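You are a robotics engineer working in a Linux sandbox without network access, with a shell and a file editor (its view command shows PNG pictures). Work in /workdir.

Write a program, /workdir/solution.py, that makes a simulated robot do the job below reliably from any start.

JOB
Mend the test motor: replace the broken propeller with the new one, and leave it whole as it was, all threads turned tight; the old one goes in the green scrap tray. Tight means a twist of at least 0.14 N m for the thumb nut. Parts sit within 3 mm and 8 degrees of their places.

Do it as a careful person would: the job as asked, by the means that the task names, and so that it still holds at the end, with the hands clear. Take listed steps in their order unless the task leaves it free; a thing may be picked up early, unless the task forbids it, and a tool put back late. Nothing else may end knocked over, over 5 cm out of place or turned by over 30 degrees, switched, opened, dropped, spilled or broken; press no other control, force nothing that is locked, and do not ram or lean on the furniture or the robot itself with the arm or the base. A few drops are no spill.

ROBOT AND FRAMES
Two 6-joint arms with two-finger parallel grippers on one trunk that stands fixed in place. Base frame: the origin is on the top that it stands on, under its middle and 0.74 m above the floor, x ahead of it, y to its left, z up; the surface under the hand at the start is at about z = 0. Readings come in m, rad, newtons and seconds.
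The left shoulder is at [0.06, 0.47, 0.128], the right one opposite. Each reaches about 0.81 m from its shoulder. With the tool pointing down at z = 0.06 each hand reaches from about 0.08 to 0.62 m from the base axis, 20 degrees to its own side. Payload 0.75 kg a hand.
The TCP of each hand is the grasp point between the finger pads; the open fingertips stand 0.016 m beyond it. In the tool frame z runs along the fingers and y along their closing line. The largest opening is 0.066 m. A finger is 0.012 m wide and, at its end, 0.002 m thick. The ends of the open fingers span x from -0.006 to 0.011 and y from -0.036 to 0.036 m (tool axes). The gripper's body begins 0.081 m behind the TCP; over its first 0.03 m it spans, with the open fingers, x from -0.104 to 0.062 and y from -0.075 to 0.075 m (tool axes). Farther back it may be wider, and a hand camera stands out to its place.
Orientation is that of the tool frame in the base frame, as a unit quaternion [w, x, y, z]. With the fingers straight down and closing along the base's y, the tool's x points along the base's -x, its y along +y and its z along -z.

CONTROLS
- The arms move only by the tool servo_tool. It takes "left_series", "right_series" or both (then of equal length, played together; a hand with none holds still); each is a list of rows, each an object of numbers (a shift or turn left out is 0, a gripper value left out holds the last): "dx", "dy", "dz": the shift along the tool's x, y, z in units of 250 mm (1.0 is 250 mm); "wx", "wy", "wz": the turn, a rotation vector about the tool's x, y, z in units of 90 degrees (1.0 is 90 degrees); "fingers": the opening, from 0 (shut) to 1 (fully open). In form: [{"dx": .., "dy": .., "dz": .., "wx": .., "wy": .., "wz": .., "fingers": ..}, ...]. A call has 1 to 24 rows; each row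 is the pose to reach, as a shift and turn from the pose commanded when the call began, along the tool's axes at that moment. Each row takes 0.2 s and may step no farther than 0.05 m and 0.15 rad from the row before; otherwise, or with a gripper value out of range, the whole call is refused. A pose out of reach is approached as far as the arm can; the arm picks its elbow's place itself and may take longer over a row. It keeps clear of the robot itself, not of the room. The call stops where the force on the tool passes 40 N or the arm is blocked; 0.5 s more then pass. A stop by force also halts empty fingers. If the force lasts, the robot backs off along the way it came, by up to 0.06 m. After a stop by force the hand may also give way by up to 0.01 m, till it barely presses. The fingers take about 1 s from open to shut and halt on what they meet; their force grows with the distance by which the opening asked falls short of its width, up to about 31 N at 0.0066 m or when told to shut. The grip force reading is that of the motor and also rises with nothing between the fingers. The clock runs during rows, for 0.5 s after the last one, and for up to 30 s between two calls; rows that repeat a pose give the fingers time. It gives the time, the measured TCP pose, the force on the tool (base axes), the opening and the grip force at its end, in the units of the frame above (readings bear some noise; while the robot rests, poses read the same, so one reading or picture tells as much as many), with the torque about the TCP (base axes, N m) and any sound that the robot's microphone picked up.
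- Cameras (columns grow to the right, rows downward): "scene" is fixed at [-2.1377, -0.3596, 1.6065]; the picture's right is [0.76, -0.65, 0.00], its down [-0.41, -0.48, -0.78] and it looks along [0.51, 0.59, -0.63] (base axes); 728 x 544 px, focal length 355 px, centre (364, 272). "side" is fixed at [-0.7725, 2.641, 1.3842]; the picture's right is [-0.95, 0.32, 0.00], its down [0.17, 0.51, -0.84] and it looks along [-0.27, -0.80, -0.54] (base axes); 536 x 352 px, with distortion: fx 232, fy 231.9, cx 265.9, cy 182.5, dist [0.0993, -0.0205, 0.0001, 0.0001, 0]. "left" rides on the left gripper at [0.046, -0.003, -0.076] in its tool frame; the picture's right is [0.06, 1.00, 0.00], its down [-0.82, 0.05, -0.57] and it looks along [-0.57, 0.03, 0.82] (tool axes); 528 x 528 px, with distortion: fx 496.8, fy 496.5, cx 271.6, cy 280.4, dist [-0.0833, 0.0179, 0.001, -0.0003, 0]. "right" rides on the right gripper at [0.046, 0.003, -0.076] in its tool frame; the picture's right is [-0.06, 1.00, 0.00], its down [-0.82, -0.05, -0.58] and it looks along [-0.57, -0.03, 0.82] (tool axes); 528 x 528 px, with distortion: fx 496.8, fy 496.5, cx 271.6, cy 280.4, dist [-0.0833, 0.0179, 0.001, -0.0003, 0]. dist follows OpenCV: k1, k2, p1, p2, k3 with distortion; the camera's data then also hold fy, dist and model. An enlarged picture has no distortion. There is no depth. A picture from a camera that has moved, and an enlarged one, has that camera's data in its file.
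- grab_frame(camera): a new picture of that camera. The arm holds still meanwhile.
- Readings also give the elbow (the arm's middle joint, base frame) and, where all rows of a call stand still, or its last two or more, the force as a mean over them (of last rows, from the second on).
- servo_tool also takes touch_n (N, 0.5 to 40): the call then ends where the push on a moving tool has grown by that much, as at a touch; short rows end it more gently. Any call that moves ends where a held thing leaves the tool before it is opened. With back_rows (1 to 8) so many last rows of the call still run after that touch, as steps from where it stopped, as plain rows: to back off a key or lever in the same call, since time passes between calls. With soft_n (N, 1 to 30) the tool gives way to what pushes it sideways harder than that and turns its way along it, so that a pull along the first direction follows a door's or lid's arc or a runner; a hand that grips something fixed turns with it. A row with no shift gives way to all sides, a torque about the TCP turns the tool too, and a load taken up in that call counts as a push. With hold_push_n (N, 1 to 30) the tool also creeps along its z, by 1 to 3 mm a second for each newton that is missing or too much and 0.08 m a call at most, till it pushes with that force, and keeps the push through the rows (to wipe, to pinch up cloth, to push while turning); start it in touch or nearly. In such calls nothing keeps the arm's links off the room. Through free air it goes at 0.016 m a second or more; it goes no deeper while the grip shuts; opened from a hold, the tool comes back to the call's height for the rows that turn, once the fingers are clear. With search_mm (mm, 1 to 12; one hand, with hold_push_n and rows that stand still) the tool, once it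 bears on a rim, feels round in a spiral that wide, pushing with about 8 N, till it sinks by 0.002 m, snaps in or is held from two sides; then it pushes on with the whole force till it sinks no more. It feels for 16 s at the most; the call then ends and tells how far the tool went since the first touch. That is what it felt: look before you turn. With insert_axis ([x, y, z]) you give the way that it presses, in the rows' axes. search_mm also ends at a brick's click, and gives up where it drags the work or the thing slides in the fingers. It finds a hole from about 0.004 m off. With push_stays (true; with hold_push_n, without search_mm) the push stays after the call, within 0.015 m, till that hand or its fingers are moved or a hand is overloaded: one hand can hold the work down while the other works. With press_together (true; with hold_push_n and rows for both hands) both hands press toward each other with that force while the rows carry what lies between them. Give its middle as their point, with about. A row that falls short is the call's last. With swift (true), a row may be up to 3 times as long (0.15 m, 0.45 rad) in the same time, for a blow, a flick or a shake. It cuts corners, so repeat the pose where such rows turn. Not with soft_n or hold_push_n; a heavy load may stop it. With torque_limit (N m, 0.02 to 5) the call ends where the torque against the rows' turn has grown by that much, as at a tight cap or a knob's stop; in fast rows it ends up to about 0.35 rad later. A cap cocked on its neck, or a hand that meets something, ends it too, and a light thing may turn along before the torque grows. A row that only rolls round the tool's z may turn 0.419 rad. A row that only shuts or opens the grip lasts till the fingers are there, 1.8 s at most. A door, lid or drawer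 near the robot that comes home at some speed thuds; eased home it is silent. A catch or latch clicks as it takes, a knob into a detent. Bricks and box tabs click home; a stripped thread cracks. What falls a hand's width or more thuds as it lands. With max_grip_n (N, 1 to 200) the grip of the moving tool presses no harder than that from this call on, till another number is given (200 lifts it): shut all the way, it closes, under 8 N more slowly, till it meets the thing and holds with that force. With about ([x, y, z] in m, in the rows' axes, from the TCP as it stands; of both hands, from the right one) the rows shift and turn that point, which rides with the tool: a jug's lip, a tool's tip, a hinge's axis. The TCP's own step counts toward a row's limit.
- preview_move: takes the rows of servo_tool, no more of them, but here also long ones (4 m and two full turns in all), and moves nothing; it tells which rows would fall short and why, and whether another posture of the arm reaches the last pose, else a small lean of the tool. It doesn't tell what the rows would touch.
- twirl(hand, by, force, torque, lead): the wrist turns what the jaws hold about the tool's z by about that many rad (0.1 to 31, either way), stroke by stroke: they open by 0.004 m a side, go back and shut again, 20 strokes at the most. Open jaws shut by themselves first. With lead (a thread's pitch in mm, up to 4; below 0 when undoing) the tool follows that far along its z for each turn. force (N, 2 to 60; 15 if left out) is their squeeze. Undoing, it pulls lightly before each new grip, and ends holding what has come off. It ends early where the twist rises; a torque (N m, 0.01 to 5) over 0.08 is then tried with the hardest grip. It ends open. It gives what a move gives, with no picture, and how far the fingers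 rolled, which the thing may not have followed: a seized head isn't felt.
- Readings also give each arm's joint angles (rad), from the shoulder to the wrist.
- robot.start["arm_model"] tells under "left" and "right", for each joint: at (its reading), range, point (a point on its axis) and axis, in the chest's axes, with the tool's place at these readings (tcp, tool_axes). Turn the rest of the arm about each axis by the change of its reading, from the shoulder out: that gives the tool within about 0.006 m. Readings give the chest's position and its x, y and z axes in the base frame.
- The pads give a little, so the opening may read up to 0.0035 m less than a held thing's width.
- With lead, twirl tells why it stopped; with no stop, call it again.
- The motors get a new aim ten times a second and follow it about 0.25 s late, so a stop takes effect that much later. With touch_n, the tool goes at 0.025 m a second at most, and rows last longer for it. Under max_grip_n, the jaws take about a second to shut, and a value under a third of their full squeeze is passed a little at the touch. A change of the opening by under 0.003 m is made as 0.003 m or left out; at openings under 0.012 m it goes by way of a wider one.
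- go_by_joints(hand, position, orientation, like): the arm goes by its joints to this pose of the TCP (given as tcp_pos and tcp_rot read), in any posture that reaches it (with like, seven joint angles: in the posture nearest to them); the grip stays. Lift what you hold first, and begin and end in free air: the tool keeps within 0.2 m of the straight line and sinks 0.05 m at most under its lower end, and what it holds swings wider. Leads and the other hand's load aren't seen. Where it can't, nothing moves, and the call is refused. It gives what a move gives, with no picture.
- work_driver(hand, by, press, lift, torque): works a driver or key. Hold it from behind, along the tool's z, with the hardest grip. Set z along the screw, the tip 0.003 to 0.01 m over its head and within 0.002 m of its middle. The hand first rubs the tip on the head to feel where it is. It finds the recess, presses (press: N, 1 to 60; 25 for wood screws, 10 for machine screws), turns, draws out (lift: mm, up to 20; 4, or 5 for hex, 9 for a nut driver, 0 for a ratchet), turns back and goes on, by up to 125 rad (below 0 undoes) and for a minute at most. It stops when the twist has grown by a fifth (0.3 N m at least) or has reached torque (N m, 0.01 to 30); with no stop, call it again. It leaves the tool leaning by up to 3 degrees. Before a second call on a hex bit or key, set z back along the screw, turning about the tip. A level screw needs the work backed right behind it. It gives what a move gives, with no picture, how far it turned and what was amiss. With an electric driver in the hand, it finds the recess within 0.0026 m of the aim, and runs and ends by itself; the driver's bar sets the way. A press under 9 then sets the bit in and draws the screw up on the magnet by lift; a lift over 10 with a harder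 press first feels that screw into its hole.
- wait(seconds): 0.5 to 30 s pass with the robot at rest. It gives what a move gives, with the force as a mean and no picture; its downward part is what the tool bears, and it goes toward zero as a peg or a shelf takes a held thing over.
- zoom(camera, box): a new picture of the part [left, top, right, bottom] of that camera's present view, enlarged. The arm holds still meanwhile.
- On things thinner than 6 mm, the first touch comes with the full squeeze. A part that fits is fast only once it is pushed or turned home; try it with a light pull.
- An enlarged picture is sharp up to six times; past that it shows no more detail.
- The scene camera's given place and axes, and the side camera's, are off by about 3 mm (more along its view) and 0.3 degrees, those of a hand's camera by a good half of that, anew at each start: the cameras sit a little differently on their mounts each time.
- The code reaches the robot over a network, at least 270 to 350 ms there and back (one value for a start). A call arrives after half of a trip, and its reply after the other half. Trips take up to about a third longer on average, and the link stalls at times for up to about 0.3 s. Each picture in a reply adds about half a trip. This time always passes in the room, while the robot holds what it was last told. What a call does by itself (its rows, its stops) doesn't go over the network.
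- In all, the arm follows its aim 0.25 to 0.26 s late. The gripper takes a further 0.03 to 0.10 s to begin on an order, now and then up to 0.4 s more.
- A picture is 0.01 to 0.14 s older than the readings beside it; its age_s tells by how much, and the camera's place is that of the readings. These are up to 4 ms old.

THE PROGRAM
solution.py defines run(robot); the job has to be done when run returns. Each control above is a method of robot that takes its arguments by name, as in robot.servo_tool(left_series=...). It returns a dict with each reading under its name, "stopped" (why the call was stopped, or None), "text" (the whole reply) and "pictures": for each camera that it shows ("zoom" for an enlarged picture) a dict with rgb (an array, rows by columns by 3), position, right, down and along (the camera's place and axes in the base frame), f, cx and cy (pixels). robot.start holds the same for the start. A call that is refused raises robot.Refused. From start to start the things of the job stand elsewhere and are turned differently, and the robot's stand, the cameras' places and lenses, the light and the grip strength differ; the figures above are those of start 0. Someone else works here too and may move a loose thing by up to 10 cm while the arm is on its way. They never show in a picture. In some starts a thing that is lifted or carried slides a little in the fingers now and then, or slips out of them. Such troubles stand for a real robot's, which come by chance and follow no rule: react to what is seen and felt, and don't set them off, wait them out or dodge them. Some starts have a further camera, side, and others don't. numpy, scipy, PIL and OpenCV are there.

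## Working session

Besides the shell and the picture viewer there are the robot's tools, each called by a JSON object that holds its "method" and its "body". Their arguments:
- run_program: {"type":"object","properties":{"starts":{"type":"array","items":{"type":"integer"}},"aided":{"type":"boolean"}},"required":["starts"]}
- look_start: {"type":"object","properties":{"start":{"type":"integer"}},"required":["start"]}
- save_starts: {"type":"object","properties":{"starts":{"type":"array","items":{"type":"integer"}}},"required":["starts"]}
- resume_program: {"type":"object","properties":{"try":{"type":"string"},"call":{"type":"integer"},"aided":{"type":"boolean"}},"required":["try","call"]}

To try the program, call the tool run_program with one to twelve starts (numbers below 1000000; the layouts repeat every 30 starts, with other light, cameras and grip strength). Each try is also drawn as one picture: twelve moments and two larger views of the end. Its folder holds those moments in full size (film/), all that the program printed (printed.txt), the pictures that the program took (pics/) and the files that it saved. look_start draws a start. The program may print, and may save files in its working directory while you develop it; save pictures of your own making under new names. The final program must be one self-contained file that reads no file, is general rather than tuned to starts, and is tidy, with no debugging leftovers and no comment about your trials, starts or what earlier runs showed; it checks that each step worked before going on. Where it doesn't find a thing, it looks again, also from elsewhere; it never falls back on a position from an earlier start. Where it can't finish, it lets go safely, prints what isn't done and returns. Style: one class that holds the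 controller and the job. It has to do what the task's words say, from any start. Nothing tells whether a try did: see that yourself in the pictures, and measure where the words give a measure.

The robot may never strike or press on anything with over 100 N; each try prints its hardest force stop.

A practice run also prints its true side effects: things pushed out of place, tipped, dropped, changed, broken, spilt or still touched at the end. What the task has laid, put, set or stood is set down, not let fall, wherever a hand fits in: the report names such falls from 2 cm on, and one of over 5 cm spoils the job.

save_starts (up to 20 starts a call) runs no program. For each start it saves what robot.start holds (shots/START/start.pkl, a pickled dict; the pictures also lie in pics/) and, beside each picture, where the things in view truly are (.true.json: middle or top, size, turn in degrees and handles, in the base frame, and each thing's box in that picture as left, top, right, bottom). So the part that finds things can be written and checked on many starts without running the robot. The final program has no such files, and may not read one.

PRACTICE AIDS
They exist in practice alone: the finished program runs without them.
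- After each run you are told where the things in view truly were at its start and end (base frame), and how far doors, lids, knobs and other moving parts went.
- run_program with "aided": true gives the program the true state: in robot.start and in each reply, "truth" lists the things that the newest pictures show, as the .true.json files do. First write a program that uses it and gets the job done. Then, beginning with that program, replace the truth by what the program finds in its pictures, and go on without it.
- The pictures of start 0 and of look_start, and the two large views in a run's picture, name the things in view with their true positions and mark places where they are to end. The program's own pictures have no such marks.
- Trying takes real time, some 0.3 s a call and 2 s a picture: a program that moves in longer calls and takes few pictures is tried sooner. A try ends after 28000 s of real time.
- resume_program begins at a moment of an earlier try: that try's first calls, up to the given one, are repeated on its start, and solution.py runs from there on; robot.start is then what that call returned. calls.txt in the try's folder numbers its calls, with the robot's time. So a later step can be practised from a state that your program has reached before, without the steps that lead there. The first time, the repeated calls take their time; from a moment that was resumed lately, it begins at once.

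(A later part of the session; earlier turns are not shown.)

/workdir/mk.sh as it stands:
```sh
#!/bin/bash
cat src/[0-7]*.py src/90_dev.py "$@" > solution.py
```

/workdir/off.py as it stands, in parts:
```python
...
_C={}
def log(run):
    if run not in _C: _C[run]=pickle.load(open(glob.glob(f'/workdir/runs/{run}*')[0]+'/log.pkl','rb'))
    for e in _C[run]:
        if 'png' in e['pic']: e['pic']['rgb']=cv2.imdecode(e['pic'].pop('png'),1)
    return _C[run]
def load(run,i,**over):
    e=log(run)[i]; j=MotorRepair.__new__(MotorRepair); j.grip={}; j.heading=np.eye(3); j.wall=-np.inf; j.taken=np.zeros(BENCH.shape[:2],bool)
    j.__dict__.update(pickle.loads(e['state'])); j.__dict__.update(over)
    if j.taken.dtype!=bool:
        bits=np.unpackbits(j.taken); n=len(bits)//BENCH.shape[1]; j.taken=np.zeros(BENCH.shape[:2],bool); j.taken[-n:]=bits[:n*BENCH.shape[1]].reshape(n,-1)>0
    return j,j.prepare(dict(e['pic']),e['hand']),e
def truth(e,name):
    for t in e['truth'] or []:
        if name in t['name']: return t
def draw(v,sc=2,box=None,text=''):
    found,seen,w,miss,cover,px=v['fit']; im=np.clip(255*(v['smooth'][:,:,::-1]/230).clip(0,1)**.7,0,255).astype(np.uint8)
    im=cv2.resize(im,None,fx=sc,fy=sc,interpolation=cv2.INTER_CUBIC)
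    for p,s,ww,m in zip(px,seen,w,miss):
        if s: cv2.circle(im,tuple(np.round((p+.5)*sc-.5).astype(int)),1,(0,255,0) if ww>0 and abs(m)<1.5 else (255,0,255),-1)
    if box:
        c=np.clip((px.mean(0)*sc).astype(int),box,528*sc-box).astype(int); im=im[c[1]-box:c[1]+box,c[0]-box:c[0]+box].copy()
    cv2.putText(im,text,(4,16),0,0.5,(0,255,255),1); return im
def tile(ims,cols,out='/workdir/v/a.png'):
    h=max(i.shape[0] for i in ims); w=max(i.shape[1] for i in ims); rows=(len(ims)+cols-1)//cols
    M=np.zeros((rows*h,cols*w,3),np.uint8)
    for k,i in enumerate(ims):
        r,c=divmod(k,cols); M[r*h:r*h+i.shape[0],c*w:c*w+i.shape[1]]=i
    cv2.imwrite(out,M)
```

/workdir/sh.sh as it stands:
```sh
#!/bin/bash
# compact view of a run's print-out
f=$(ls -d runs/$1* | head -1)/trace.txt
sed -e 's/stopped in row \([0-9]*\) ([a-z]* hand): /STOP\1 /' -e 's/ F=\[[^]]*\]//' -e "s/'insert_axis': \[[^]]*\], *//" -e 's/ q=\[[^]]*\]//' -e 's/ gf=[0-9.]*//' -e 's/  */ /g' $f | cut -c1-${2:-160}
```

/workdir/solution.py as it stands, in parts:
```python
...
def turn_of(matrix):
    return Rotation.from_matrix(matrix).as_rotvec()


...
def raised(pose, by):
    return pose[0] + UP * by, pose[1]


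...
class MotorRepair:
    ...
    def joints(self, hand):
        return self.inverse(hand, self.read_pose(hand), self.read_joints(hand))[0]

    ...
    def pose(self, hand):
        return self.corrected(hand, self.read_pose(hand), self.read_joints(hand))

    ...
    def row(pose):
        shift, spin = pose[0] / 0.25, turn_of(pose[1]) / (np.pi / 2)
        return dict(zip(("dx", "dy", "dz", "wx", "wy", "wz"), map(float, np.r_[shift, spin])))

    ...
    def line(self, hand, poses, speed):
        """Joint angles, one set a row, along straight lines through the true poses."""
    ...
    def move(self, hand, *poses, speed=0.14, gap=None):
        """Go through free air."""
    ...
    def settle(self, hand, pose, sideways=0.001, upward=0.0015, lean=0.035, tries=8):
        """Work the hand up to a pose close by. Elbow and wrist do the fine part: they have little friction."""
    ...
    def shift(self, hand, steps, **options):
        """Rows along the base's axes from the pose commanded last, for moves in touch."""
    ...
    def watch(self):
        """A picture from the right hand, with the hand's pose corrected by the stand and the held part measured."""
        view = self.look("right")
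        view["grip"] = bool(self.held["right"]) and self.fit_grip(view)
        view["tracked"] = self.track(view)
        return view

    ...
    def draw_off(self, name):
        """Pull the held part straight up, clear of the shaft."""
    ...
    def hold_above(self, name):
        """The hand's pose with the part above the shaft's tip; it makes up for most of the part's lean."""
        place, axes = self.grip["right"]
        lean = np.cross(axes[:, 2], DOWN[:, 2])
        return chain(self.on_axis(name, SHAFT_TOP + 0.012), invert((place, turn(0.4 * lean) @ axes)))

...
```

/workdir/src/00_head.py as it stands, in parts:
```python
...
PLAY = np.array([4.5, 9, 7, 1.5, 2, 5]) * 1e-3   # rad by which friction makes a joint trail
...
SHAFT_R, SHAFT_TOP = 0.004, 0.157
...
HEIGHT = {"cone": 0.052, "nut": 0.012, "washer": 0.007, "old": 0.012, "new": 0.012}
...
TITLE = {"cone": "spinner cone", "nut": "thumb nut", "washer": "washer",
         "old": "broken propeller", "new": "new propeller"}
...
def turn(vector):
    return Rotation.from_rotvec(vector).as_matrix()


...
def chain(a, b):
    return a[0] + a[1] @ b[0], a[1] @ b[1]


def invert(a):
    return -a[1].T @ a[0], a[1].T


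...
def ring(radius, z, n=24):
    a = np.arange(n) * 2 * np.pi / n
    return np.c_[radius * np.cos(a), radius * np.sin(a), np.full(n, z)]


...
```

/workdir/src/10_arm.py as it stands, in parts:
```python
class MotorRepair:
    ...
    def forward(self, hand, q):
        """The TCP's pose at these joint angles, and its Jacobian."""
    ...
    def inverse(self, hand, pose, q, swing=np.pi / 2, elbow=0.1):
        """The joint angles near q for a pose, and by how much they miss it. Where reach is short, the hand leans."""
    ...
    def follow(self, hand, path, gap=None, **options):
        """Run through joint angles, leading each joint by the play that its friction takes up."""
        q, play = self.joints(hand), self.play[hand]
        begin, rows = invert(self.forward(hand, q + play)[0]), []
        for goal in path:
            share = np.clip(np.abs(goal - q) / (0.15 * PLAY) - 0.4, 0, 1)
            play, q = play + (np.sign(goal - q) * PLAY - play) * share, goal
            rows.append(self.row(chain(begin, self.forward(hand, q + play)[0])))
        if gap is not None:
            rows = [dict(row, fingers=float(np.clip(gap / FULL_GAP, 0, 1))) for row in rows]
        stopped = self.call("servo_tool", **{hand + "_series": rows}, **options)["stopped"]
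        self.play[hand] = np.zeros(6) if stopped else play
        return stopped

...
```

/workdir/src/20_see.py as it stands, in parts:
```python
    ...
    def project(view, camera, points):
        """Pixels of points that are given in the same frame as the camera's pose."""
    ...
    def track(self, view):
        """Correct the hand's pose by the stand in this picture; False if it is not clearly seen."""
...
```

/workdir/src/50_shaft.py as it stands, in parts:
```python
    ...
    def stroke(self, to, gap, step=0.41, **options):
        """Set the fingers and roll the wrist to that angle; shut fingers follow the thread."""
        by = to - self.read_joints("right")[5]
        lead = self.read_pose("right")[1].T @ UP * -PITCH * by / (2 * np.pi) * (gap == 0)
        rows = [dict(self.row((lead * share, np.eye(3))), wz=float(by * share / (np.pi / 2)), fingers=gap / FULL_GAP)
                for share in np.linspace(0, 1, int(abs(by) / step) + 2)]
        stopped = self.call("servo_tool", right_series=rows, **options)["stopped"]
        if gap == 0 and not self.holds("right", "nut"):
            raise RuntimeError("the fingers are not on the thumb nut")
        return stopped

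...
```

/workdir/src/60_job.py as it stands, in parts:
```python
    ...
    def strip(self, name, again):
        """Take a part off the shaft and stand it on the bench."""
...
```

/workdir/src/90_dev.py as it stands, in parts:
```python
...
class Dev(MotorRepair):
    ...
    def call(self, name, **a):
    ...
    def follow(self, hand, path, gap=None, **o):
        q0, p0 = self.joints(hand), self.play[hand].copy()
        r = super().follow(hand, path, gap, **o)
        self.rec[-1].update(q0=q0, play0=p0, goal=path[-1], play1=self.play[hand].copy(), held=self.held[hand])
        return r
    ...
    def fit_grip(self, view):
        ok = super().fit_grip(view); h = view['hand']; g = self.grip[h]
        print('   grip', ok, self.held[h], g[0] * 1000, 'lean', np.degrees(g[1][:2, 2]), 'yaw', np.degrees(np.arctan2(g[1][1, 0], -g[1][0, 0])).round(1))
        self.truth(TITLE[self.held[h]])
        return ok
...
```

```bash
cd /workdir && for r in 021 022 023 024 025; do echo == $r; grep -h -B1 search_mm runs/${r}_start0/printed.txt | sed -e "s/'insert_axis': \[[^]]*\], *//" -e 's/ q=\[[^]]*\]//' -e 's/ r=\[[^]]*\]//' -e 's/  */ /g' -e 's/ gf=[0-9.]* j7=[-0-9.]*//' | cut -c1-300 | head -8; done; echo; for r in 038_start15 038_start6; do ./sh.sh $r 120 > /tmp/u.txt; n=$(grep -n "PICK\|fit_part new" /tmp/u.txt | tail -40 | head -1 | cut -d: -f1); grep "^#.* r18 \|grip True new\|TRUTH new" runs/$r/trace.txt | sed -e 's/ q=\[[^]]*\]//' -e 's/  */ /g' -e 's/ Tz.*//' | head -28; echo; done
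```

```text
== 021
MARK over call 161
#162 [377] servo r3 {'hold_push_n': 8, 'search_mm': 4} p=[ -0.9 -1.6 131.6] F=[-1.4, -2.6, -0.5] Tz=0.04 gap=21.8 stopped in row 3 (right hand): it sank and bears again, or is held from two sides; the commanded pose is now the measured one
== 022
 File "solution.py", line 1135, in experiment
 j.pick(h,'washer'); j.over_shaft('washer'); j.press(8,search_mm=4); print('foot',j.foot()); j.leave_shaft('washer'); j.truth('new','washer'); j.mark('on_washer')
== 023
#182 [418] servo r2 p=[ 0.9 0.2 185.1] F=[-5.4, -6.9, -3.0] Tz=0.08 gap=24.0 
#183 [436] servo r3 {'hold_push_n': 8, 'search_mm': 4} p=[ 0.8 -0.2 174.5] F=[-2.6, -2.1, 11.9] Tz=0.08 gap=23.8 
--
 File "solution.py", line 1143, in experiment
 j.over_shaft('washer'); j.press(8,search_mm=4); print('foot',j.foot()); j.leave_shaft('washer'); j.truth('new','washer'); j.mark('on_washer')
== 024
#182 [418] servo r2 p=[ 0.7 -0.2 185. ] F=[-5.1, -6.4, -3.1] Tz=0.06 gap=24.0 
#183 [436] servo r3 {'hold_push_n': 8, 'search_mm': 4} p=[ -0. -2.1 174.7] F=[-5.6, -4.0, 4.1] Tz=-0.06 gap=23.8 
--
#188 [443] servo r2 p=[ 0.9 -1.2 179.5] F=[-2.4, -3.8, -1.5] Tz=0.07 gap=23.8 
#189 [453] servo r3 {'hold_push_n': 8, 'search_mm': 6} p=[ -0.6 0.3 145.6] F=[1.3, 0.7, 1.2] Tz=-0.03 gap=23.8 stopped in row 3 (right hand): it sank and bears again, or is held from two sides; the commanded pose is now the measured one
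--
#192 [458] servo r2 p=[ -0.7 -0.4 182.2] F=[-5.6, -8.3, -3.8] Tz=0.1 gap=23.8 
#193 [476] servo r3 {'hold_push_n': 8, 'search_mm': 9} p=[ -0.3 3.2 140.8] F=[-2.2, -2.5, -0.7] Tz=0.01 gap=23.8 stopped in row 3 (right hand): it sank and bears again, or is held from two sides; the commanded pose is now the measured one
== 025
#189 [434] servo r9 p=[ 0.6 -0.4 176.3] F=[4.8, 6.1, 7.4] Tz=0.09 gap=23.8 
#190 [438] servo r3 {'hold_push_n': 4, 'search_mm': 6} p=[ -0.3 0.3 147.8] F=[-4.1, -5.1, -2.5] Tz=0.01 gap=23.8 stopped in row 3 (right hand): it sank and bears again, or is held from two sides; the commanded pose is now the measured one
--
#212 [479] servo r6 p=[ 2.7 1.1 174.2] F=[5.4, 7.8, 5.1] Tz=0.05 gap=24.7 
#213 [498] servo r3 {'hold_push_n': 4, 'search_mm': 6} p=[ 2.1 -0.1 156.6] F=[-0.8, 3.0, -3.8] Tz=0.04 gap=24.7 

 grip True new [ 1.63 -0.35 18. ] lean [ 0.14 -0.79] yaw -0.0
 TRUTH new propeller [0.34, -0.041, 0.19] yaw 0.0 tilt 1 [0.183, 0.197]
 grip True new [ 1.8 -0.4 17.83] lean [-0.6 -0.21] yaw -0.1
 TRUTH new propeller [0.391, -0.04, 0.17] yaw -90.0 tilt 1 [0.163, 0.177]
#160 [333] servo r18 p=[ 1.5 -2.7 176.3] r=[ 0.5 0.8 -90.2] F=[6.2, 7.4, 8.9]
#161 [338] servo r18 p=[ 1.8 -2.5 176.3] r=[ 0.6 0.9 -90.2] F=[5.1, 6.7, 7.9]
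#162 [342] servo r18 p=[ 1.7 -1.2 175.9] r=[ 0.8 0.8 -90.5] F=[5.9, 6.7, 8.2]
#163 [347] servo r18 p=[ 0.9 -2.3 176.1] r=[ 0.8 0.9 -90.6] F=[5.4, 8.4, 8.3]
#164 [351] servo r18 p=[ 0.4 -3.1 176.2] r=[ 0.8 0.9 -90.6] F=[6.6, 8.4, 8.2]
#165 [356] servo r18 p=[ -0.5 0.3 163.5] r=[ -0.5 0.6 -90.5] F=[10.1, 12.9, 2.2]
 grip True new [ 1.82 -0.39 17.9 ] lean [-0.77 -0.23] yaw -0.1
 TRUTH new propeller [0.394, -0.043, 0.174] yaw -90.0 tilt 0 [0.167, 0.18]
#171 [368] servo r18 p=[ 1.4 -2.2 176.2] r=[ 0. 0.5 -90.5] F=[6.4, 7.3, 7.4]
#172 [372] servo r18 p=[ 1.1 -2.2 176.2] r=[ 0.3 0.6 -90.5] F=[6.2, 8.4, 7.1]
#173 [377] servo r18 p=[ -0.5 -0.2 167.8] r=[ -0.7 0.7 -90.5] F=[9.3, 12.6, 3.5]
#175 [384] servo r18 p=[ -0.7 -0.3 163. ] r=[ 1. 1.3 -90.2] F=[9.1, 11.5, 4.1]
#176 [388] servo r18 p=[ -0.6 -0.7 164.3] r=[ 1.6 1.5 -89.9] F=[10.1, 14.6, 4.2]
#177 [393] servo r18 p=[ -0.5 -0.8 163.9] r=[ 1.2 1.6 -89.7] F=[8.5, 13.0, 3.5]
#179 [398] servo r18 p=[ -0.6 -1. 165.7] r=[ 2.7 1.6 -89.5] F=[9.6, 17.0, 3.9]
#180 [403] servo r18 p=[ -0.9 -4.3 166.5] r=[ 2.8 1.4 -89.8] F=[11.2, 15.4, 5.1]
#182 [409] servo r18 p=[ -0.8 -2.5 160.5] r=[ 2.4 1.3 -89.7] F=[11.0, 16.4, 3.8]
 grip True new [ 1.89 -0.37 17.83] lean [-0.74 -0.39] yaw -0.1
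 TRUTH new propeller [0.394, -0.04, 0.173] yaw -90.0 tilt 0 [0.166, 0.179]
#188 [421] servo r18 p=[ 1.1 -1.6 176.2] r=[ -0.6 0.2 -90.2] F=[6.3, 7.5, 6.3]
#189 [425] servo r18 p=[ 0.9 -1.9 176.2] r=[ -0.6 0.2 -90.2] F=[6.6, 8.7, 5.8]
#190 [430] servo r18 p=[ 0.6 -3.1 176.1] r=[ -0.5 0.4 -90.4] F=[7.4, 7.9, 6.8]
#191 [434] servo r18 p=[ -0.2 -0.6 173.5] r=[ -1. 0.3 -90.3] F=[5.8, 6.6, 2.5]
#193 [440] servo r18 p=[ -0.3 -1. 171.4] r=[ -0.8 0.2 -90.4] F=[7.7, 11.4, 2.8]

#119 [254] servo r18 p=[-185.9 -96.5 221. ] r=[ 0.4 -0.4 0.4] F=[2.5, 4.9, 1.4]
 grip True new [ 2.09 -0.27 18.57] lean [-0.27 -0.12] yaw -0.1
 TRUTH new propeller [0.339, -0.04, 0.186] yaw -1.0 tilt 0 [0.179, 0.192]
 grip True new [ 2.15 -0.29 18.53] lean [-0.62 0.27] yaw -0.2
 TRUTH new propeller [0.39, -0.038, 0.174] yaw -90.0 tilt 0 [0.167, 0.181]
#184 [386] servo r18 p=[ 0.2 -1.9 163.4] r=[ -0.9 -0.7 -90. ] F=[6.7, 9.9, 2.6]
#188 [396] servo r18 p=[ 0.1 -2. 150.1] r=[ 1.1 -0.8 -90.1] F=[3.4, 4.4, 2.4]
#189 [400] servo r18 p=[ 0.2 -2.1 147.1] r=[ 0.7 -0.8 -90.2] F=[6.2, 8.6, 4.1]
#191 [406] servo r18 p=[ -0. -2.3 146.7] r=[ 1.3 -0.5 -90.4] F=[5.8, 7.2, 1.9]
#193 [412] servo r18 p=[ 0.5 -2. 148.9] r=[ 1.8 -0.4 -90.3] F=[3.2, 5.5, 2.0]
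#194 [416] servo r18 p=[ -0.2 -2.4 146.2] r=[ 1.6 -0.5 -90.4] F=[4.9, 5.9, 2.1]
#195 [421] servo r18 p=[ 0.1 -2.5 143.9] r=[ 1.3 -0.5 -90.4] F=[5.9, 8.2, 1.7]
#197 [426] servo r18 p=[ -0.2 -2.7 145. ] r=[ 1.9 -0.7 -90.5] F=[7.6, 9.0, 1.3]
#198 [431] servo r18 p=[ -0.5 -2.6 145. ] r=[ 1.7 -0.7 -90.5] F=[7.3, 9.0, 2.2]
#200 [437] servo r18 p=[ -0.5 -2.9 143.4] r=[ 2.5 -0.4 -90.4] F=[7.7, 11.2, 1.8]
 grip True new [ 2.1 -0.28 18.6 ] lean [-0.43 0.16] yaw -0.1
 TRUTH new propeller [0.39, -0.038, 0.175] yaw -89.0 tilt 0 [0.169, 0.181]
#209 [454] servo r18 p=[ 0.4 -1.8 147.1] r=[ 0.6 -0.7 -90.1] F=[4.9, 8.5, 7.0]
#211 [460] servo r18 p=[ 0.7 -1.6 139.8] r=[ -0.2 -0.9 -89.9] F=[4.6, 5.5, 2.0]
 TRUTH new propeller [0.39, -0.04, 0.119] yaw -90.0 tilt 0 [0.113, 0.125]
#232 [504] servo r18 p=[ 1.2 -2.7 175.9] r=[ 0.9 -0.6 -90.3] F=[5.0, 7.4, 8.9]
#233 [509] servo r18 p=[ 1.4 -2.5 175.8] r=[ 1.1 -0.5 -90.5] F=[6.9, 7.4, 8.6]
#234 [513] servo r18 p=[ 0.5 -1.5 164.2] r=[ -0.1 -0.6 -90.5] F=[9.3, 12.2, 3.9]
#236 [520] servo r18 p=[ 0.1 -1.7 156.2] r=[ 1.8 -0.3 -90.4] F=[9.0, 11.2, 3.0]
#237 [525] servo r18 p=[ 0.1 -1.8 155.8] r=[ 1.7 -0.5 -90.4] F=[9.4, 10.9, 4.2]
#239 [530] servo r18 p=[ 0. -2.1 150.4] r=[ 2.1 -0.4 -90.4] F=[9.9, 12.9, 4.1]
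 TRUTH new propeller [0.39, -0.04, 0.119] yaw -90.0 tilt 0 [0.113, 0.125]
 TRUTH new propeller [0.39, -0.041, 0.119] yaw -90.0 tilt 0 [0.113, 0.125]
```

```bash
cd /workdir && cat > x26.py <<'EOF'
import io,contextlib,sys,off,os
from off import *
out=[]
for r in sorted(glob.glob('runs/03[78]*')+glob.glob('runs/042*')):
    run=r[5:]; L=log(run)
    for i,e in enumerate(L):
        if e['hand']!='right' or not e['truth']: continue
        st=pickle.loads(e['state']); name=st['held']['right']
        if not name or st['stand'] is None: continue
        t=truth(e,TITLE[name]); s=truth(e,'test stand')
        if not t or not s or t['centre'][2]<0.16: continue
        d=(np.array(t['centre'])-s['centre'])[:2]
        if np.hypot(*d)>0.07: continue
        out.append((run,i,dict(e)))
    off._C.clear()
os.makedirs('runs/900_over',exist_ok=True)
for run,i,e in out: e['tag']=f'{run}:{i}'; e['pic']=dict(e['pic']); e['pic']['png']=cv2.imencode('.png',e['pic'].pop('rgb'))[1]
pickle.dump([e for *_,e in out],open('runs/900_over/log.pkl','wb')); print(len(out))
EOF
python3 x26.py
cat > x27.py <<'EOF'
import io,contextlib,sys
from off import *
rows=[]
for i,e in enumerate(log('900_over')):
    j,v,e=load('900_over',i); name=j.held['right']
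    t=truth(e,TITLE[name]); s=truth(e,'test stand'); d=(np.array(t['centre'])-s['centre'])[:2]
    if np.hypot(*d)>0.012: continue
    with contextlib.redirect_stdout(io.StringIO()) as f: g=j.fit_grip(v); k=j.track(v)
    p=chain(chain(v['pose'],invert(j.mount['right'])),j.grip['right']); c=p[0]+p[1][:,2]*HEIGHT[name]/2-j.stand
    if name=='new' or 1: rows.append((d-c[:2])*1000)
    print(i,e['tag'],name,g,k,rows[-1].round(1),s['centre'][:2],f.getvalue().split('track')[1].strip()[:60])
print(np.mean(rows,0),np.std(rows,0))
EOF
python3 x27.py
```

```text
74
1 037_start1:41 new True True [0.3 0.1] [0.34, -0.14] 29 29 [-1.18  0.09 -0.15 -0.04 -0.43 -0.05]
3 037_start1:47 washer True True [ 0.5 -1.6] [0.34, -0.14] 36 36 [ 0.2   1.51 -0.39 -0.32 -0.57 -0.04]
5 037_start1:53 nut True True [ 0.6 -0.3] [0.34, -0.14] 49 56 [-0.34  0.95 -0.54 -0.26 -0.29 -0.37]
7 037_start1:68 cone True True [ 1.6 -0.5] [0.338, -0.139] 50 57 [-0.97  0.04 -0.23 -0.09 -0.3  -0.38]
9 038_start12:40 new True True [ 0.4 -1.2] [0.39, -0.04] 33 33 [-0.4   0.59  0.11 -0.23 -0.03  0.02]
11 038_start12:46 washer True True [ 0.1 -0.5] [0.39, -0.04] 44 46 [ 0.28 -0.02  0.9  -0.11 -0.24 -0.13]
13 038_start12:52 nut True True [ 1.  -0.3] [0.39, -0.04] 34 49 [ 0.69  1.09  0.18 -0.21  0.16 -0.19]
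15 038_start12:67 cone True True [ 0.4 -0.2] [0.39, -0.04] 42 52 [ 0.42  0.52 -0.21 -0.09  0.11 -0.34]
17 038_start14:40 new True True [ 0.2 -0.5] [0.39, -0.04] 33 33 [-0.54  1.05  0.08 -0.4  -0.11  0.11]
19 038_start14:46 washer True True [ 0.8 -0.8] [0.39, -0.04] 40 42 [ 0.74  0.12  0.16 -0.26  0.13 -0.05]
21 038_start14:52 nut True True [ 1.3 -0.7] [0.39, -0.04] 54 60 [-0.21  1.21 -0.83 -0.35 -0.46 -0.1 ]
23 038_start14:68 cone True True [ 1.6 -1.2] [0.39, -0.04] 46 55 [-0.    0.4   0.14 -0.07 -0.1   0.11]
25 038_start15:40 new True True [ 0.7 -1.4] [0.39, -0.04] 37 37 [ 1.34  1.12  0.41  0.49  0.06 -0.  ]
26 038_start15:41 new True True [ 1.1 -1.7] [0.39, -0.04] 36 36 [-0.38 -0.22 -0.01  0.09 -0.04  0.01]
27 038_start15:42 new True True [ 0.9 -0.3] [0.39, -0.041] 36 36 [-0.49 -0.14  0.15  0.08  0.01  0.42]
29 038_start15:48 washer True True [ 0.7 -1.6] [0.39, -0.041] 42 46 [ 0.62  0.09  0.64  0.73 -0.08 -0.02]
31 038_start15:54 nut True True [ 0.  -0.2] [0.39, -0.041] 35 49 [ 1.25 -0.28  0.16  0.15  0.19 -0.56]
33 038_start15:69 cone True True [-0.4  1.4] [0.39, -0.042] 40 50 [ 2.22  0.17  0.86  0.15  0.81 -0.8 ]
35 038_start4:40 new True True [ 0.2 -0.3] [0.39, -0.04] 37 37 [ 0.06  0.96 -0.08 -0.38 -0.    0.07]
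37 038_start4:46 washer True True [ 0.4 -1.7] [0.39, -0.04] 46 49 [ 0.66  3.11 -0.29 -0.67 -0.19 -0.06]
39 038_start4:52 nut True True [ 0.8 -0.4] [0.39, -0.04] 61 69 [ 1.02  0.9  -0.45 -0.17 -0.03  0.02]
41 038_start4:67 cone True True [ 0.4 -0.2] [0.39, -0.04] 51 61 [-0.34  0.11 -0.1  -0.01 -0.34 -0.18]
43 038_start5:40 new True True [ 0.3 -1.2] [0.39, -0.04] 37 37 [ 1.33  0.31 -0.48  0.1   0.01 -0.21]
45 038_start5:46 washer True True [ 0.9 -1.2] [0.39, -0.04] 46 48 [ 1.32  0.38 -0.51  0.1   0.13 -0.11]
47 038_start5:52 nut True True [ 0.1 -0.6] [0.39, -0.04] 44 50 [ 0.83  0.92 -0.38 -0.1   0.31 -0.52]
49 038_start5:67 cone True True [ 0.6 -0.4] [0.39, -0.04] 57 63 [-0.    0.71 -0.73 -0.06 -0.04 -0.54]
51 038_start6:50 new True True [ 0.  -0.5] [0.39, -0.04] 34 34 [-1.3   0.46 -0.58 -0.18 -0.22  0.07]
52 038_start6:51 new True True [ 0.8 -0.7] [0.39, -0.04] 33 33 [-0.2   0.04 -0.17 -0.02  0.    0.05]
54 038_start6:57 washer True True [ 0.3 -2.3] [0.39, -0.04] 42 43 [ 0.23  2.   -1.24 -0.56 -0.4   0.  ]
56 038_start6:63 nut True True [-1.1 -0.1] [0.39, -0.04] 42 47 [ 3.61  2.4   0.39 -0.24  0.56 -0.56]
58 038_start6:78 cone True True [-1.3 -0.9] [0.39, -0.04] 60 65 [ 1.59  0.41  0.08 -0.07  0.74 -0.35]
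60 038_start7:40 new True True [ 0.8 -2.6] [0.39, -0.04] 33 33 [ 0.94  2.51 -8.89 -1.04  0.96 -0.1 ]
62 038_start7:46 washer True True [ 0.3 -2. ] [0.39, -0.04] 44 45 [-0.58  0.2  -0.76 -0.35 -0.28 -0.07]
64 038_start7:52 nut True True [ 0.1 -0.3] [0.39, -0.04] 51 55 [ 0.68  0.88 -0.5  -0.2  -0.1  -0.27]
66 038_start7:67 cone True True [0.5 0.1] [0.39, -0.04] 44 52 [ 2.31  2.8   0.99 -0.1   0.13 -0.3 ]
68 042_start23:41 new True True [0.1 0.8] [0.391, -0.041] 36 36 [ 0.    0.01  0.19 -0.01  0.   -0.06]
70 042_start23:47 washer True True [ 1.1 -0. ] [0.391, -0.041] 45 47 [ 0.15  1.18  0.68  0.22 -0.1  -0.02]
71 042_start23:48 washer True True [ 0.3 -1. ] [0.391, -0.041] 44 46 [ 0.21  0.7  -0.34 -0.19  0.02  0.05]
72 042_start23:49 washer True True [-0.1 -0.1] [0.391, -0.041] 40 41 [ 0.31  0.1  -0.07  0.04  0.13 -0.05]
73 042_start23:50 washer True True [-0.1 -0.6] [0.391, -0.041] 39 39 [-0.21 -0.45  0.11  0.06 -0.05  0.02]
[ 0.43 -0.7 ] [0.57 0.78]
```

```bash
cd /workdir && cat > x28.py <<'EOF'
import io,contextlib,sys
from off import *
ims=[]
for i in map(int,sys.argv[1:]):
    j,v,e=load('900_over',i); name=j.held['right']
    with contextlib.redirect_stdout(io.StringIO()) as f: g=j.fit_grip(v); k=j.track(v)
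    im=draw(v,sc=1,text=e['tag'])
    for z in (SHAFT_TOP,0.14):
        for p in j.project(v,v['pose'],ring(SHAFT_R,z,12)+j.stand): cv2.circle(im,tuple(np.round(p).astype(int)),1,(0,255,255),-1)
    ims.append(im)
tile(ims,3)
EOF
python3 x28.py 69 70 25 20 21 23
```

```text
(no output)
```

View /workdir/v/a.png

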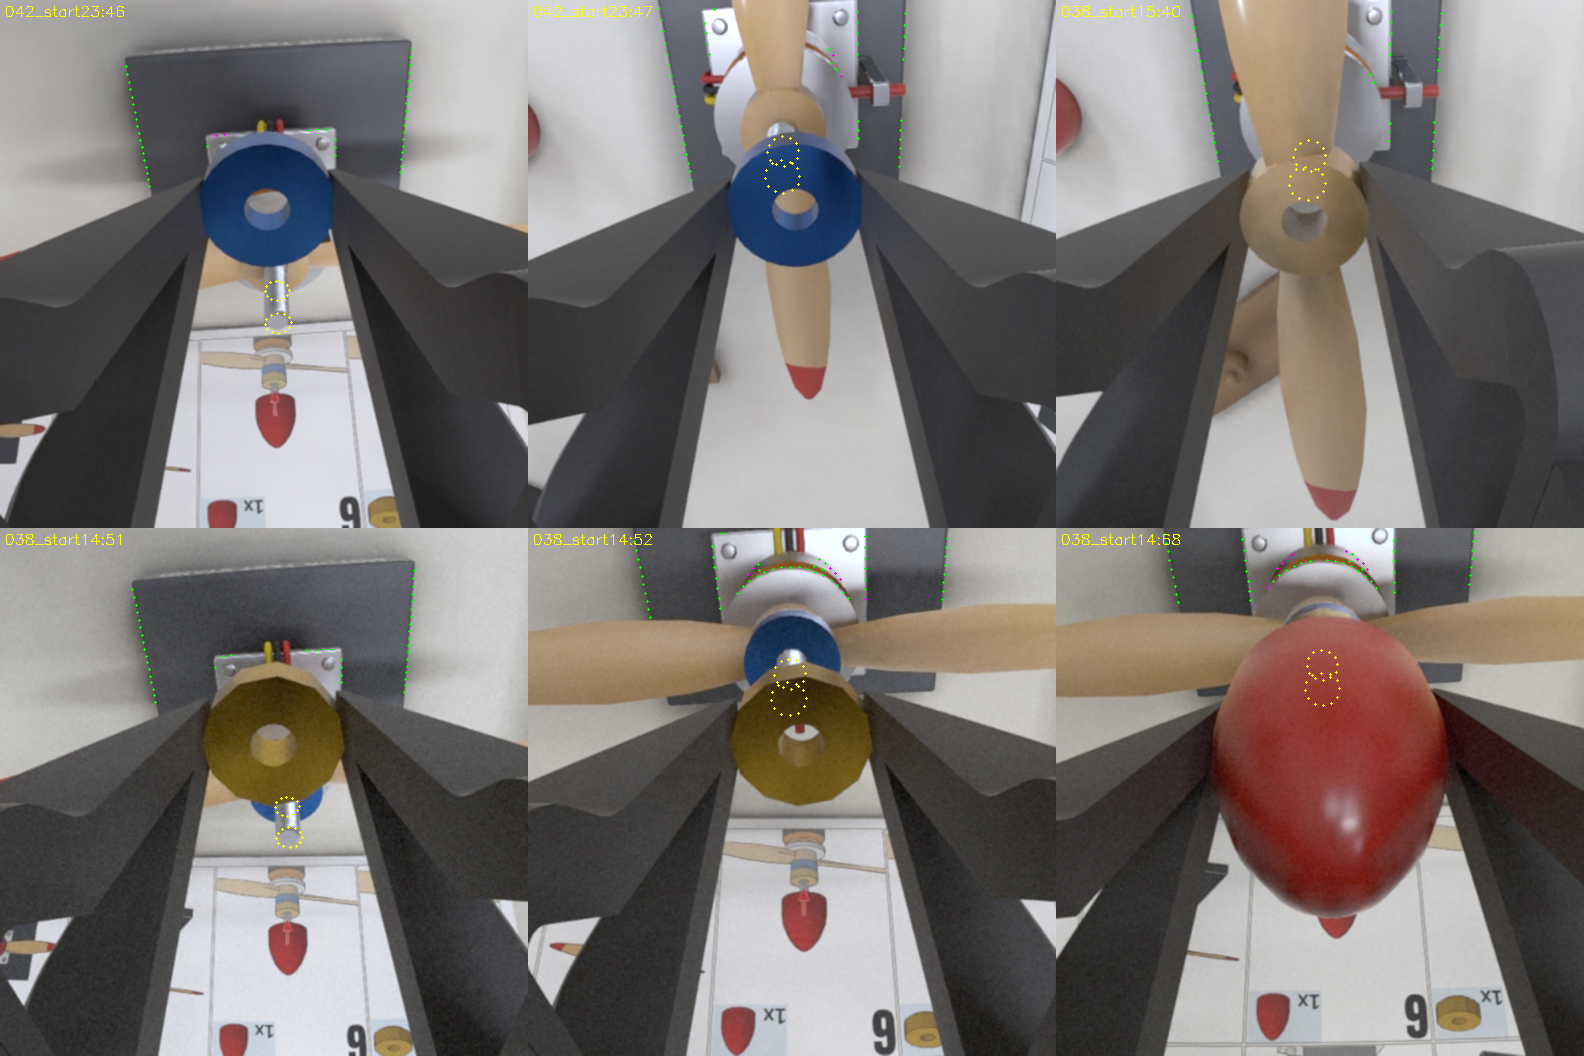

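```bash
cd /workdir && cat > x29.py <<'EOF'
from off import *
for run in ('042_start23','038_start15','038_start6'):
    j,v,e=load(run,3); rec=[r for r in pickle.load(open(f'runs/{run}/rec.pkl','rb')) if r['hand']=='right']
    X=[];Y=[];cmd=None
    for r in rec:
        q=r['q']; pose,J=j.forward('right',q)
        rows=r['args'].get('right_series')
        if cmd is None or r['stopped'] or not rows: cmd=pose; fresh=True; prev=None; continue
        l=rows[-1]; cmd=chain(cmd,(np.array([l.get(k,0) for k in('dx','dy','dz')])*.25,turn(np.array([l.get(k,0) for k in('wx','wy','wz')])*np.pi/2)))
        qc,_=j.inverse('right',cmd,q); tau=J.T@np.r_[r['F'],r['T']]
        near=np.hypot(*(r['pose'][0]-j.stand)[:2])<0.01
        if prev is not None and near and prev[2]: X.append(tau-prev[0]); Y.append(qc-q-prev[1])
        prev=(tau,qc-q,near)
    X=np.array(X);Y=np.array(Y); print(run,len(X))
    for k in range(6):
        ok=np.abs(Y[:,k])<0.08; K=-(X[ok,k]@Y[ok,k])/(Y[ok,k]@Y[ok,k]); print('  j',k,'K',round(K,1),'resid Nm',np.std(X[ok,k]+K*Y[ok,k]).round(3),'range mrad',(np.ptp(Y[ok,k])*1000).round())
q=rec[[r['n'] for r in rec].index(232)]['q']; print(q); print(j.forward('right',q)[1])
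EOF
python3 x29.py
```

```text
042_start23 92
  j 0 K 54.1 resid Nm 0.421 range mrad 15.0
  j 1 K -22.2 resid Nm 1.758 range mrad 79.0
  j 2 K 63.4 resid Nm 1.927 range mrad 115.0
  j 3 K 19.8 resid Nm 0.163 range mrad 15.0
  j 4 K 14.1 resid Nm 1.6 range mrad 75.0
  j 5 K 5.1 resid Nm 0.051 range mrad 57.0
038_start15 151
  j 0 K 25.7 resid Nm 0.4 range mrad 21.0
  j 1 K -15.6 resid Nm 1.478 range mrad 73.0
  j 2 K 43.6 resid Nm 1.725 range mrad 81.0
  j 3 K 12.8 resid Nm 0.148 range mrad 18.0
  j 4 K 39.6 resid Nm 1.308 range mrad 53.0
  j 5 K 4.5 resid Nm 0.044 range mrad 57.0
038_start6 119
  j 0 K 40.2 resid Nm 0.422 range mrad 19.0
  j 1 K -7.0 resid Nm 1.347 range mrad 70.0
  j 2 K 15.1 resid Nm 1.615 range mrad 100.0
  j 3 K 18.8 resid Nm 0.18 range mrad 13.0
  j 4 K 43.9 resid Nm 1.232 range mrad 94.0
  j 5 K 4.0 resid Nm 0.052 range mrad 59.0
[0.89 0.73 0.62 0.03 1.8  2.56]
[[-0.42  0.03 -0.09 -0.15 -0.12 -0.  ]
 [ 0.33  0.04 -0.1   0.12 -0.16 -0.  ]
 [ 0.   -0.54 -0.29  0.01  0.    0.  ]
 [ 0.   -0.78 -0.78  0.62 -0.78 -0.03]
 [ 0.    0.63  0.63  0.76  0.63  0.01]
 [ 1.    0.   -0.    0.21  0.03 -1.  ]]
```

```bash
cd /workdir && cat > x29.py <<'EOF'
from off import *
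for run in ('042_start23','038_start15','038_start6'):
    j,v,e=load(run,3); rec=[r for r in pickle.load(open(f'runs/{run}/rec.pkl','rb')) if r['hand']=='right']
    T=[];P=[]
    for r in rec:
        if 'goal' in r and not r['stopped'] and r['pose'][0][2]>0.195:
            T.append(j.forward('right',r['q'])[1].T@np.r_[r['F'],r['T']]); P.append(r['play1']/PLAY)
    T=np.array(T);P=np.array(P)
    print(run,'friction',[ (np.median(T[P[:,k]>.9,k]).round(2),np.median(T[P[:,k]<-.9,k]).round(2),np.std(T[P[:,k]>.9,k]).round(2)) for k in range(6)].__repr__().replace('np.float64',''))
    for a,r in zip(rec,rec[1:]):
        if 'goal' in r and not r['stopped'] and r['held'] and abs(r['pose'][0][2]-0.176)<0.001 and np.hypot(*(r['pose'][0]-j.stand)[:2])<0.008 and a['pose'][0][2]>0.18:
            print('  ',r['n'],'lead mrad',((r['goal']+r['play1']-r['q'])*1000).round(1),'tau',j.forward('right',r['q'])[1].T@np.r_[r['F'],r['T']])
EOF
python3 x29.py
```

```text
042_start23 friction [((-0.06), (0.16), (0.18)), ((0.18), (0.17), (0.54)), ((-1.2), (1.0), (0.91)), ((0.02), (0.01), (0.13)), ((0.43), (-0.25), (0.89)), ((-0.05), (0.05), (0.02))]
   177 lead mrad [-3.6  2.8 17.4 -0.1 -4.2  0.9] tau [ 0.26 -4.52 -3.73 -0.06 -1.56  0.01]
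   188 lead mrad [-4.1  6.8  9.   1.5 -3.8 -3.3] tau [ 0.47 -3.77 -3.14  0.13 -1.33  0.05]
   200 lead mrad [-4.4  9.5  4.1 -0.4  2.3  1.9] tau [-0.17 -4.79 -3.92 -0.24 -1.66 -0.04]
   212 lead mrad [-4.4  5.8 11.   1.5 -2.7  3. ] tau [ 0.22 -4.32 -3.38 -0.1  -1.32 -0.05]
038_start15 friction [((-0.11), (0.14), (0.18)), ((-0.14), (-0.28), (0.7)), ((-1.53), (1.67), (0.67)), ((0.0), (-0.07), (0.11)), ((0.8), (-1.23), (1.19)), ((-0.04), (0.05), (0.04))]
   159 lead mrad [-4.5  3.3 16.1  1.4 -4.4  2.1] tau [-0.25 -3.74 -3.31 -0.07 -1.47 -0.02]
   170 lead mrad [ -4.    1.1  20.3   5.3 -17.4   1.6] tau [-0.04 -3.27 -2.87 -0.01 -1.24 -0.05]
   187 lead mrad [-4.6 10.9  3.2 -0.5 -3.1  4.8] tau [ 0.15 -2.26 -2.83  0.11 -1.9   0.07]
038_start6 friction [((-0.19), (0.13), (0.25)), ((0.11), (-0.32), (0.64)), ((-1.56), (0.93), (0.61)), ((0.07), (-0.06), (0.16)), ((-0.07), (-1.43), (0.84)), ((-0.03), (0.03), (0.03))]
   183 lead mrad [-4.3  5.1 11.2 -0.  -8.3  6.3] tau [-0.02 -4.51 -3.68  0.05 -1.55 -0.01]
   231 lead mrad [-4.1  2.3 14.5  2.5 -3.7  4.4] tau [ 0.07 -4.45 -3.57  0.04 -1.4  -0.03]
```

```bash
cd /workdir && cat > res.py <<'EOF'
def experiment(robot):
    j = Dev.load(robot, '/workdir/runs/042_start23/log.pkl', 47); j.ncall = 175
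    name = 'washer'
    def foot(): return (chain(j.pose('right'), j.grip['right'])[0] - j.stand) * 1000
    def spiral(r0, r1, n=22, per=8):
        a = np.arange(n) * 2 * np.pi / per; r = np.linspace(r0, r1, n)
        return np.vstack([np.c_[r * np.cos(a), r * np.sin(a), 0 * a], np.zeros((2, 3))])
    def wrist(sp):
        q = j.joints('right'); pose, J = j.forward('right', q)
        rows = [j.row(chain(invert(pose), j.forward('right', q + np.r_[0, 0, 0, np.linalg.solve(J[[0, 1, 5], 3:], [s[0], s[1], 0])])[0])) for s in sp]
        return rows
    def touch(z):
        j.follow('right', j.line('right', [raised(j.pose('right'), z - j.foot())], 0.015))
    def A():
        touch(SHAFT_TOP + 0.001); j.shift('right', np.zeros((3, 3)), hold_push_n=3, search_mm=6)
    def B():
        touch(SHAFT_TOP + 0.001); j.call('servo_tool', right_series=wrist(spiral(0.001, 0.005)), hold_push_n=1)
    def C():
        touch(SHAFT_TOP - 0.004); j.call('servo_tool', right_series=wrist(spiral(0.001, 0.005)))
    for off in ((2, 0), (0, 2), (-2, 0), (0, -2)):
        for f in (A, B, C):
            j.move('right', j.hold_above(name), speed=0.08); j.watch()
            g = j.hold_above(name); j.settle('right', (g[0] + np.r_[off, 0] * 1e-3, g[1]), sideways=0.0007, upward=0.007, tries=4)
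            a, t = foot(), j.now['clock']; f(); b = foot()
            print(f.__name__, a[:2].round(1), '->', b.round(1), round(j.now['clock'] - t), np.degrees(turn_of(j.pose('right')[1] @ g[1].T))[:2].round(1))
            j.draw_off(name)
EOF
./mk.sh res.py; sed -i 's/\[-900:\]/[-1500:]/' solution.py src/90_dev.py
```

```text
(no output)
```

{"method": "resume_program", "body": {"try": "042_start23", "call": 175, "aided": true}}

```text
start 23: the program ran to its end; ended at 582 s after 97 calls; force stops 0; side effects: ms washer is still touched; picture: runs/043_start23/film.png
truly, at the start (base frame, m): drive plate middle [0.39, -0.04, 0.111], turned -90.0 degrees; new propeller middle [0.25, -0.231, 0.03], turned 5.0 degrees; spinner cone middle [0.39, -0.04, 0.154], turned -90.0 degrees; broken propeller middle [0.39, -0.033, 0.119], turned -90.0 degrees; scrap top [0.35, 0.19, 0.004], turned -90.0 degrees; peg block middle [0.25, -0.231, 0.016], turned 5.0 degrees; motor test stand middle [0.39, -0.04, 0.079], turned -90.0 degrees; green scrap tray middle [0.35, 0.19, 0.018], turned -90.0 degrees; leaflet middle [0.616, -0.099, 0.133], turned -89.0 degrees; receiver pack middle [0.32, 0.36, 0.015], turned -86.0 degrees; radio receiver middle [0.44, 0.36, 0.01], turned -93.0 degrees
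truly, at the end (base frame, m): drive plate middle [0.391, -0.04, 0.111], turned -91.0 degrees; new propeller middle [0.39, -0.041, 0.119], turned -91.0 degrees; prop washer middle [0.394, -0.045, 0.168], turned -127.0 degrees; spinner cone middle [0.234, -0.062, 0.026], turned -90.0 degrees; broken propeller middle [0.345, 0.191, 0.01], turned 0.0 degrees; scrap top [0.35, 0.19, 0.004], turned -90.0 degrees; motor test stand middle [0.391, -0.041, 0.079], turned -91.0 degrees; leaflet middle [0.616, -0.099, 0.133], turned -89.0 degrees; receiver pack middle [0.32, 0.36, 0.015], turned -86.0 degrees; peg block middle [0.25, -0.232, 0.016], turned 5.0 degrees; green scrap tray middle [0.35, 0.19, 0.018], turned -90.0 degrees; clamp bar middle [0.26, 0.49, 0.022], turned -90.0 degrees; radio receiver middle [0.44, 0.36, 0.01], turned -93.0 degrees; small parts board middle [0.26, 0.573, 0.012], turned -90.0 degrees; radio bay middle [0.42, 0.57, 0.041], turned -90.0 degrees
A [ 1.7 -0.2] -> [  3.6   3.4 158.1] 19 [ 1.4 -1.8]
B [ 1.9 -0.5] -> [ -0.8   0.5 158.4] 7 [1.  0.7]
C [ 1.5 -0. ] -> [ -1.5   0.7 156.6] 8 [ 0.5 -0. ]
A [-0.5  0.8] -> [ -1.4   1.1 126.3] 21 [ 2.4 -0.9]
B [0.  1.9] -> [ -0.9   1.7 150. ] 8 [ 0.7 -0.1]
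C [0.6 4.2] -> [ -1.8   1.7 158.3] 8 [1.2 0. ]
A [-2.9 -0.3] -> [ -0.6   1.2 126.7] 7 [0.9 0.9]
B [-2.2 -0.2] -> [ -1.2   0.3 140.3] 7 [0.  0.5]
C [-1.5  1. ] -> [ -1.3   0.4 153.9] 8 [0.2 0.8]
A [-0.4 -2.2] -> [  1.2   6.9 158. ] 19 [ 1.5 -1.5]
B [ 0.2 -2.9] -> [ -0.9  -2.4 158.9] 7 [-0.5 -0.2]
C [ 0.2 -2.2] -> [ -0.5  -4.6 158.6] 8 [-1.1 -0.4]
```

```bash
cd /workdir && grep -A2 -B1 "hold_push_n': 1" runs/043_start23/trace.txt | sed -e 's/  */ /g' -e 's/ gf=.*j7=[-0-9.]*//' | cut -c1-260; grep "search_mm" runs/043_start23/trace.txt | sed -e 's/.*j7=[-0-9.]*//'; grep -n "def press" -A22 src_bak1/*.py | cut -d- -f3- | head -60
```

```text
#191 [404] servo r3 p=[ 2.6 -4. 176.1] r=[ 1.2 1.9 -90.1] F=[7.1, 9.3, 3.4] q=[ 930 741 626 -58 1750] Tz=-0.01 gap=23.9 
#192 [410] servo r24 {'hold_push_n': 1} p=[ -0.3 -3.9 175.5] r=[ 1.8 2.5 -89.7] F=[-2.4, -1.8, -0.3] q=[ 931 712 681 -51 1713] Tz=0.04 gap=23.9 
B [ 1.9 -0.5] -> [ -0.8 0.5 158.4] 7 [1. 0.7]
#193 [411] servo r2 p=[ 1.6 -3.5 184.5] r=[ 1.9 2.3 -90.3] F=[-3.7, -4.0, -1.4] q=[ 930 736 607 -54 1762] Tz=0.03 gap=23.9 
--
#215 [463] servo r5 p=[ 0.3 -1.2 175.3] r=[ 2.4 1.8 -90.2] F=[6.1, 8.4, 4.8] q=[ 936 719 668 -61 1711] Tz=-0.08 gap=23.9 
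#216 [468] servo r24 {'hold_push_n': 1} p=[ -0.6 -2.4 166.9] r=[ 2.1 1.9 -90.3] F=[3.3, 4.8, 1.9] q=[ 935 705 720 -59 1677] Tz=-0.06 gap=23.9 
B [0. 1.9] -> [ -0.9 1.7 150. ] 8 [ 0.7 -0.1]
#217 [470] servo r4 p=[ -0.1 -1.9 184.6] r=[ 2.1 1.8 -90.4] F=[-6.7, -8.9, -3.4] q=[ 936 736 604 -61 1762] Tz=0.07 gap=23.9 
--
#238 [505] servo r3 p=[ -1.5 -3.1 173.2] r=[ 0.9 1.6 -90. ] F=[6.9, 8.8, 2.0] q=[ 939 734 647 -63 1740] Tz=0.01 gap=23.9 
#239 [511] servo r24 {'hold_push_n': 1} p=[ -0.8 -3.6 157.2] r=[ 1.1 1.8 -89.9] F=[5.9, 7.4, 1.5] q=[ 936 713 738 -61 1667] Tz=-0.03 gap=23.9 
B [-2.2 -0.2] -> [ -1.2 0.3 140.3] 7 [0. 0.5]
#240 [513] servo r5 p=[ -1.2 -4.5 189. ] r=[ 1.1 1.7 -90.3] F=[-5.6, -7.7, -4.1] q=[ 936 752 559 -63 1807] Tz=0.06 gap=23.9 
--
#263 [561] servo r2 p=[ 1.2 -6.1 175.6] r=[ 0.5 0.6 -90.2] F=[6.9, 9.4, 3.2] q=[ 937 745 619 -79 1768] Tz=0.04 gap=23.9 
#264 [567] servo r24 {'hold_push_n': 1} p=[ -0.7 -6.2 175.7] r=[ 1.3 1. -90.3] F=[0.2, 0.4, 0.8] q=[ 938 715 672 -75 1730] Tz=0.07 gap=23.9 
B [ 0.2 -2.9] -> [ -0.9 -2.4 158.9] 7 [-0.5 -0.2]
#265 [568] servo r2 p=[ -0.3 -5.9 181.9] r=[ 0.8 0.9 -90.3] F=[-6.0, -7.4, -2.9] q=[ 938 743 601 -75 1783] Tz=0.03 gap=23.9 
 
 
 stopped in row 3 (right hand): it sank and bears again, or is held from two sides; the commanded pose is now the measured one
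 
src_bak1/50_shaft.py:109:    def press(self, force, **options):
        """Push straight down with that force."""
        axis = [float(a) for a in self.read_pose("right")[1].T @ -UP]
        stopped = self.call("servo_tool", right_series=[{}] * 3, hold_push_n=force, insert_axis=axis, **options)["stopped"]
        if not stopped:
            self.shift("right", [UP * 0.006, UP * 0.012])
        self.play["right"] = np.zeros(6)

    def lower(self, to):
        """Move the held part along the shaft's line till its foot should be at that height."""
        self.follow("right", self.line("right", [raised(self.pose("right"), to - self.foot())], 0.015))

    def thread_on(self, name, depth):
        """Get the held part's bore onto the shaft and lower it till its foot is at that height."""
        self.over_shaft(name)
        self.lower(SHAFT_TOP - 0.007)
        if SHAFT_TOP - 0.004 < self.foot() < SHAFT_TOP - 0.0015:
            self.lower(SHAFT_TOP - 0.009)
        if self.foot() > SHAFT_TOP - 0.004:
            self.press(4, search_mm=6)
        if self.foot() > SHAFT_TOP - 0.004:
            raise RuntimeError(f"the {TITLE[name]} does not go onto the shaft")
        for _ in range(3):
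```

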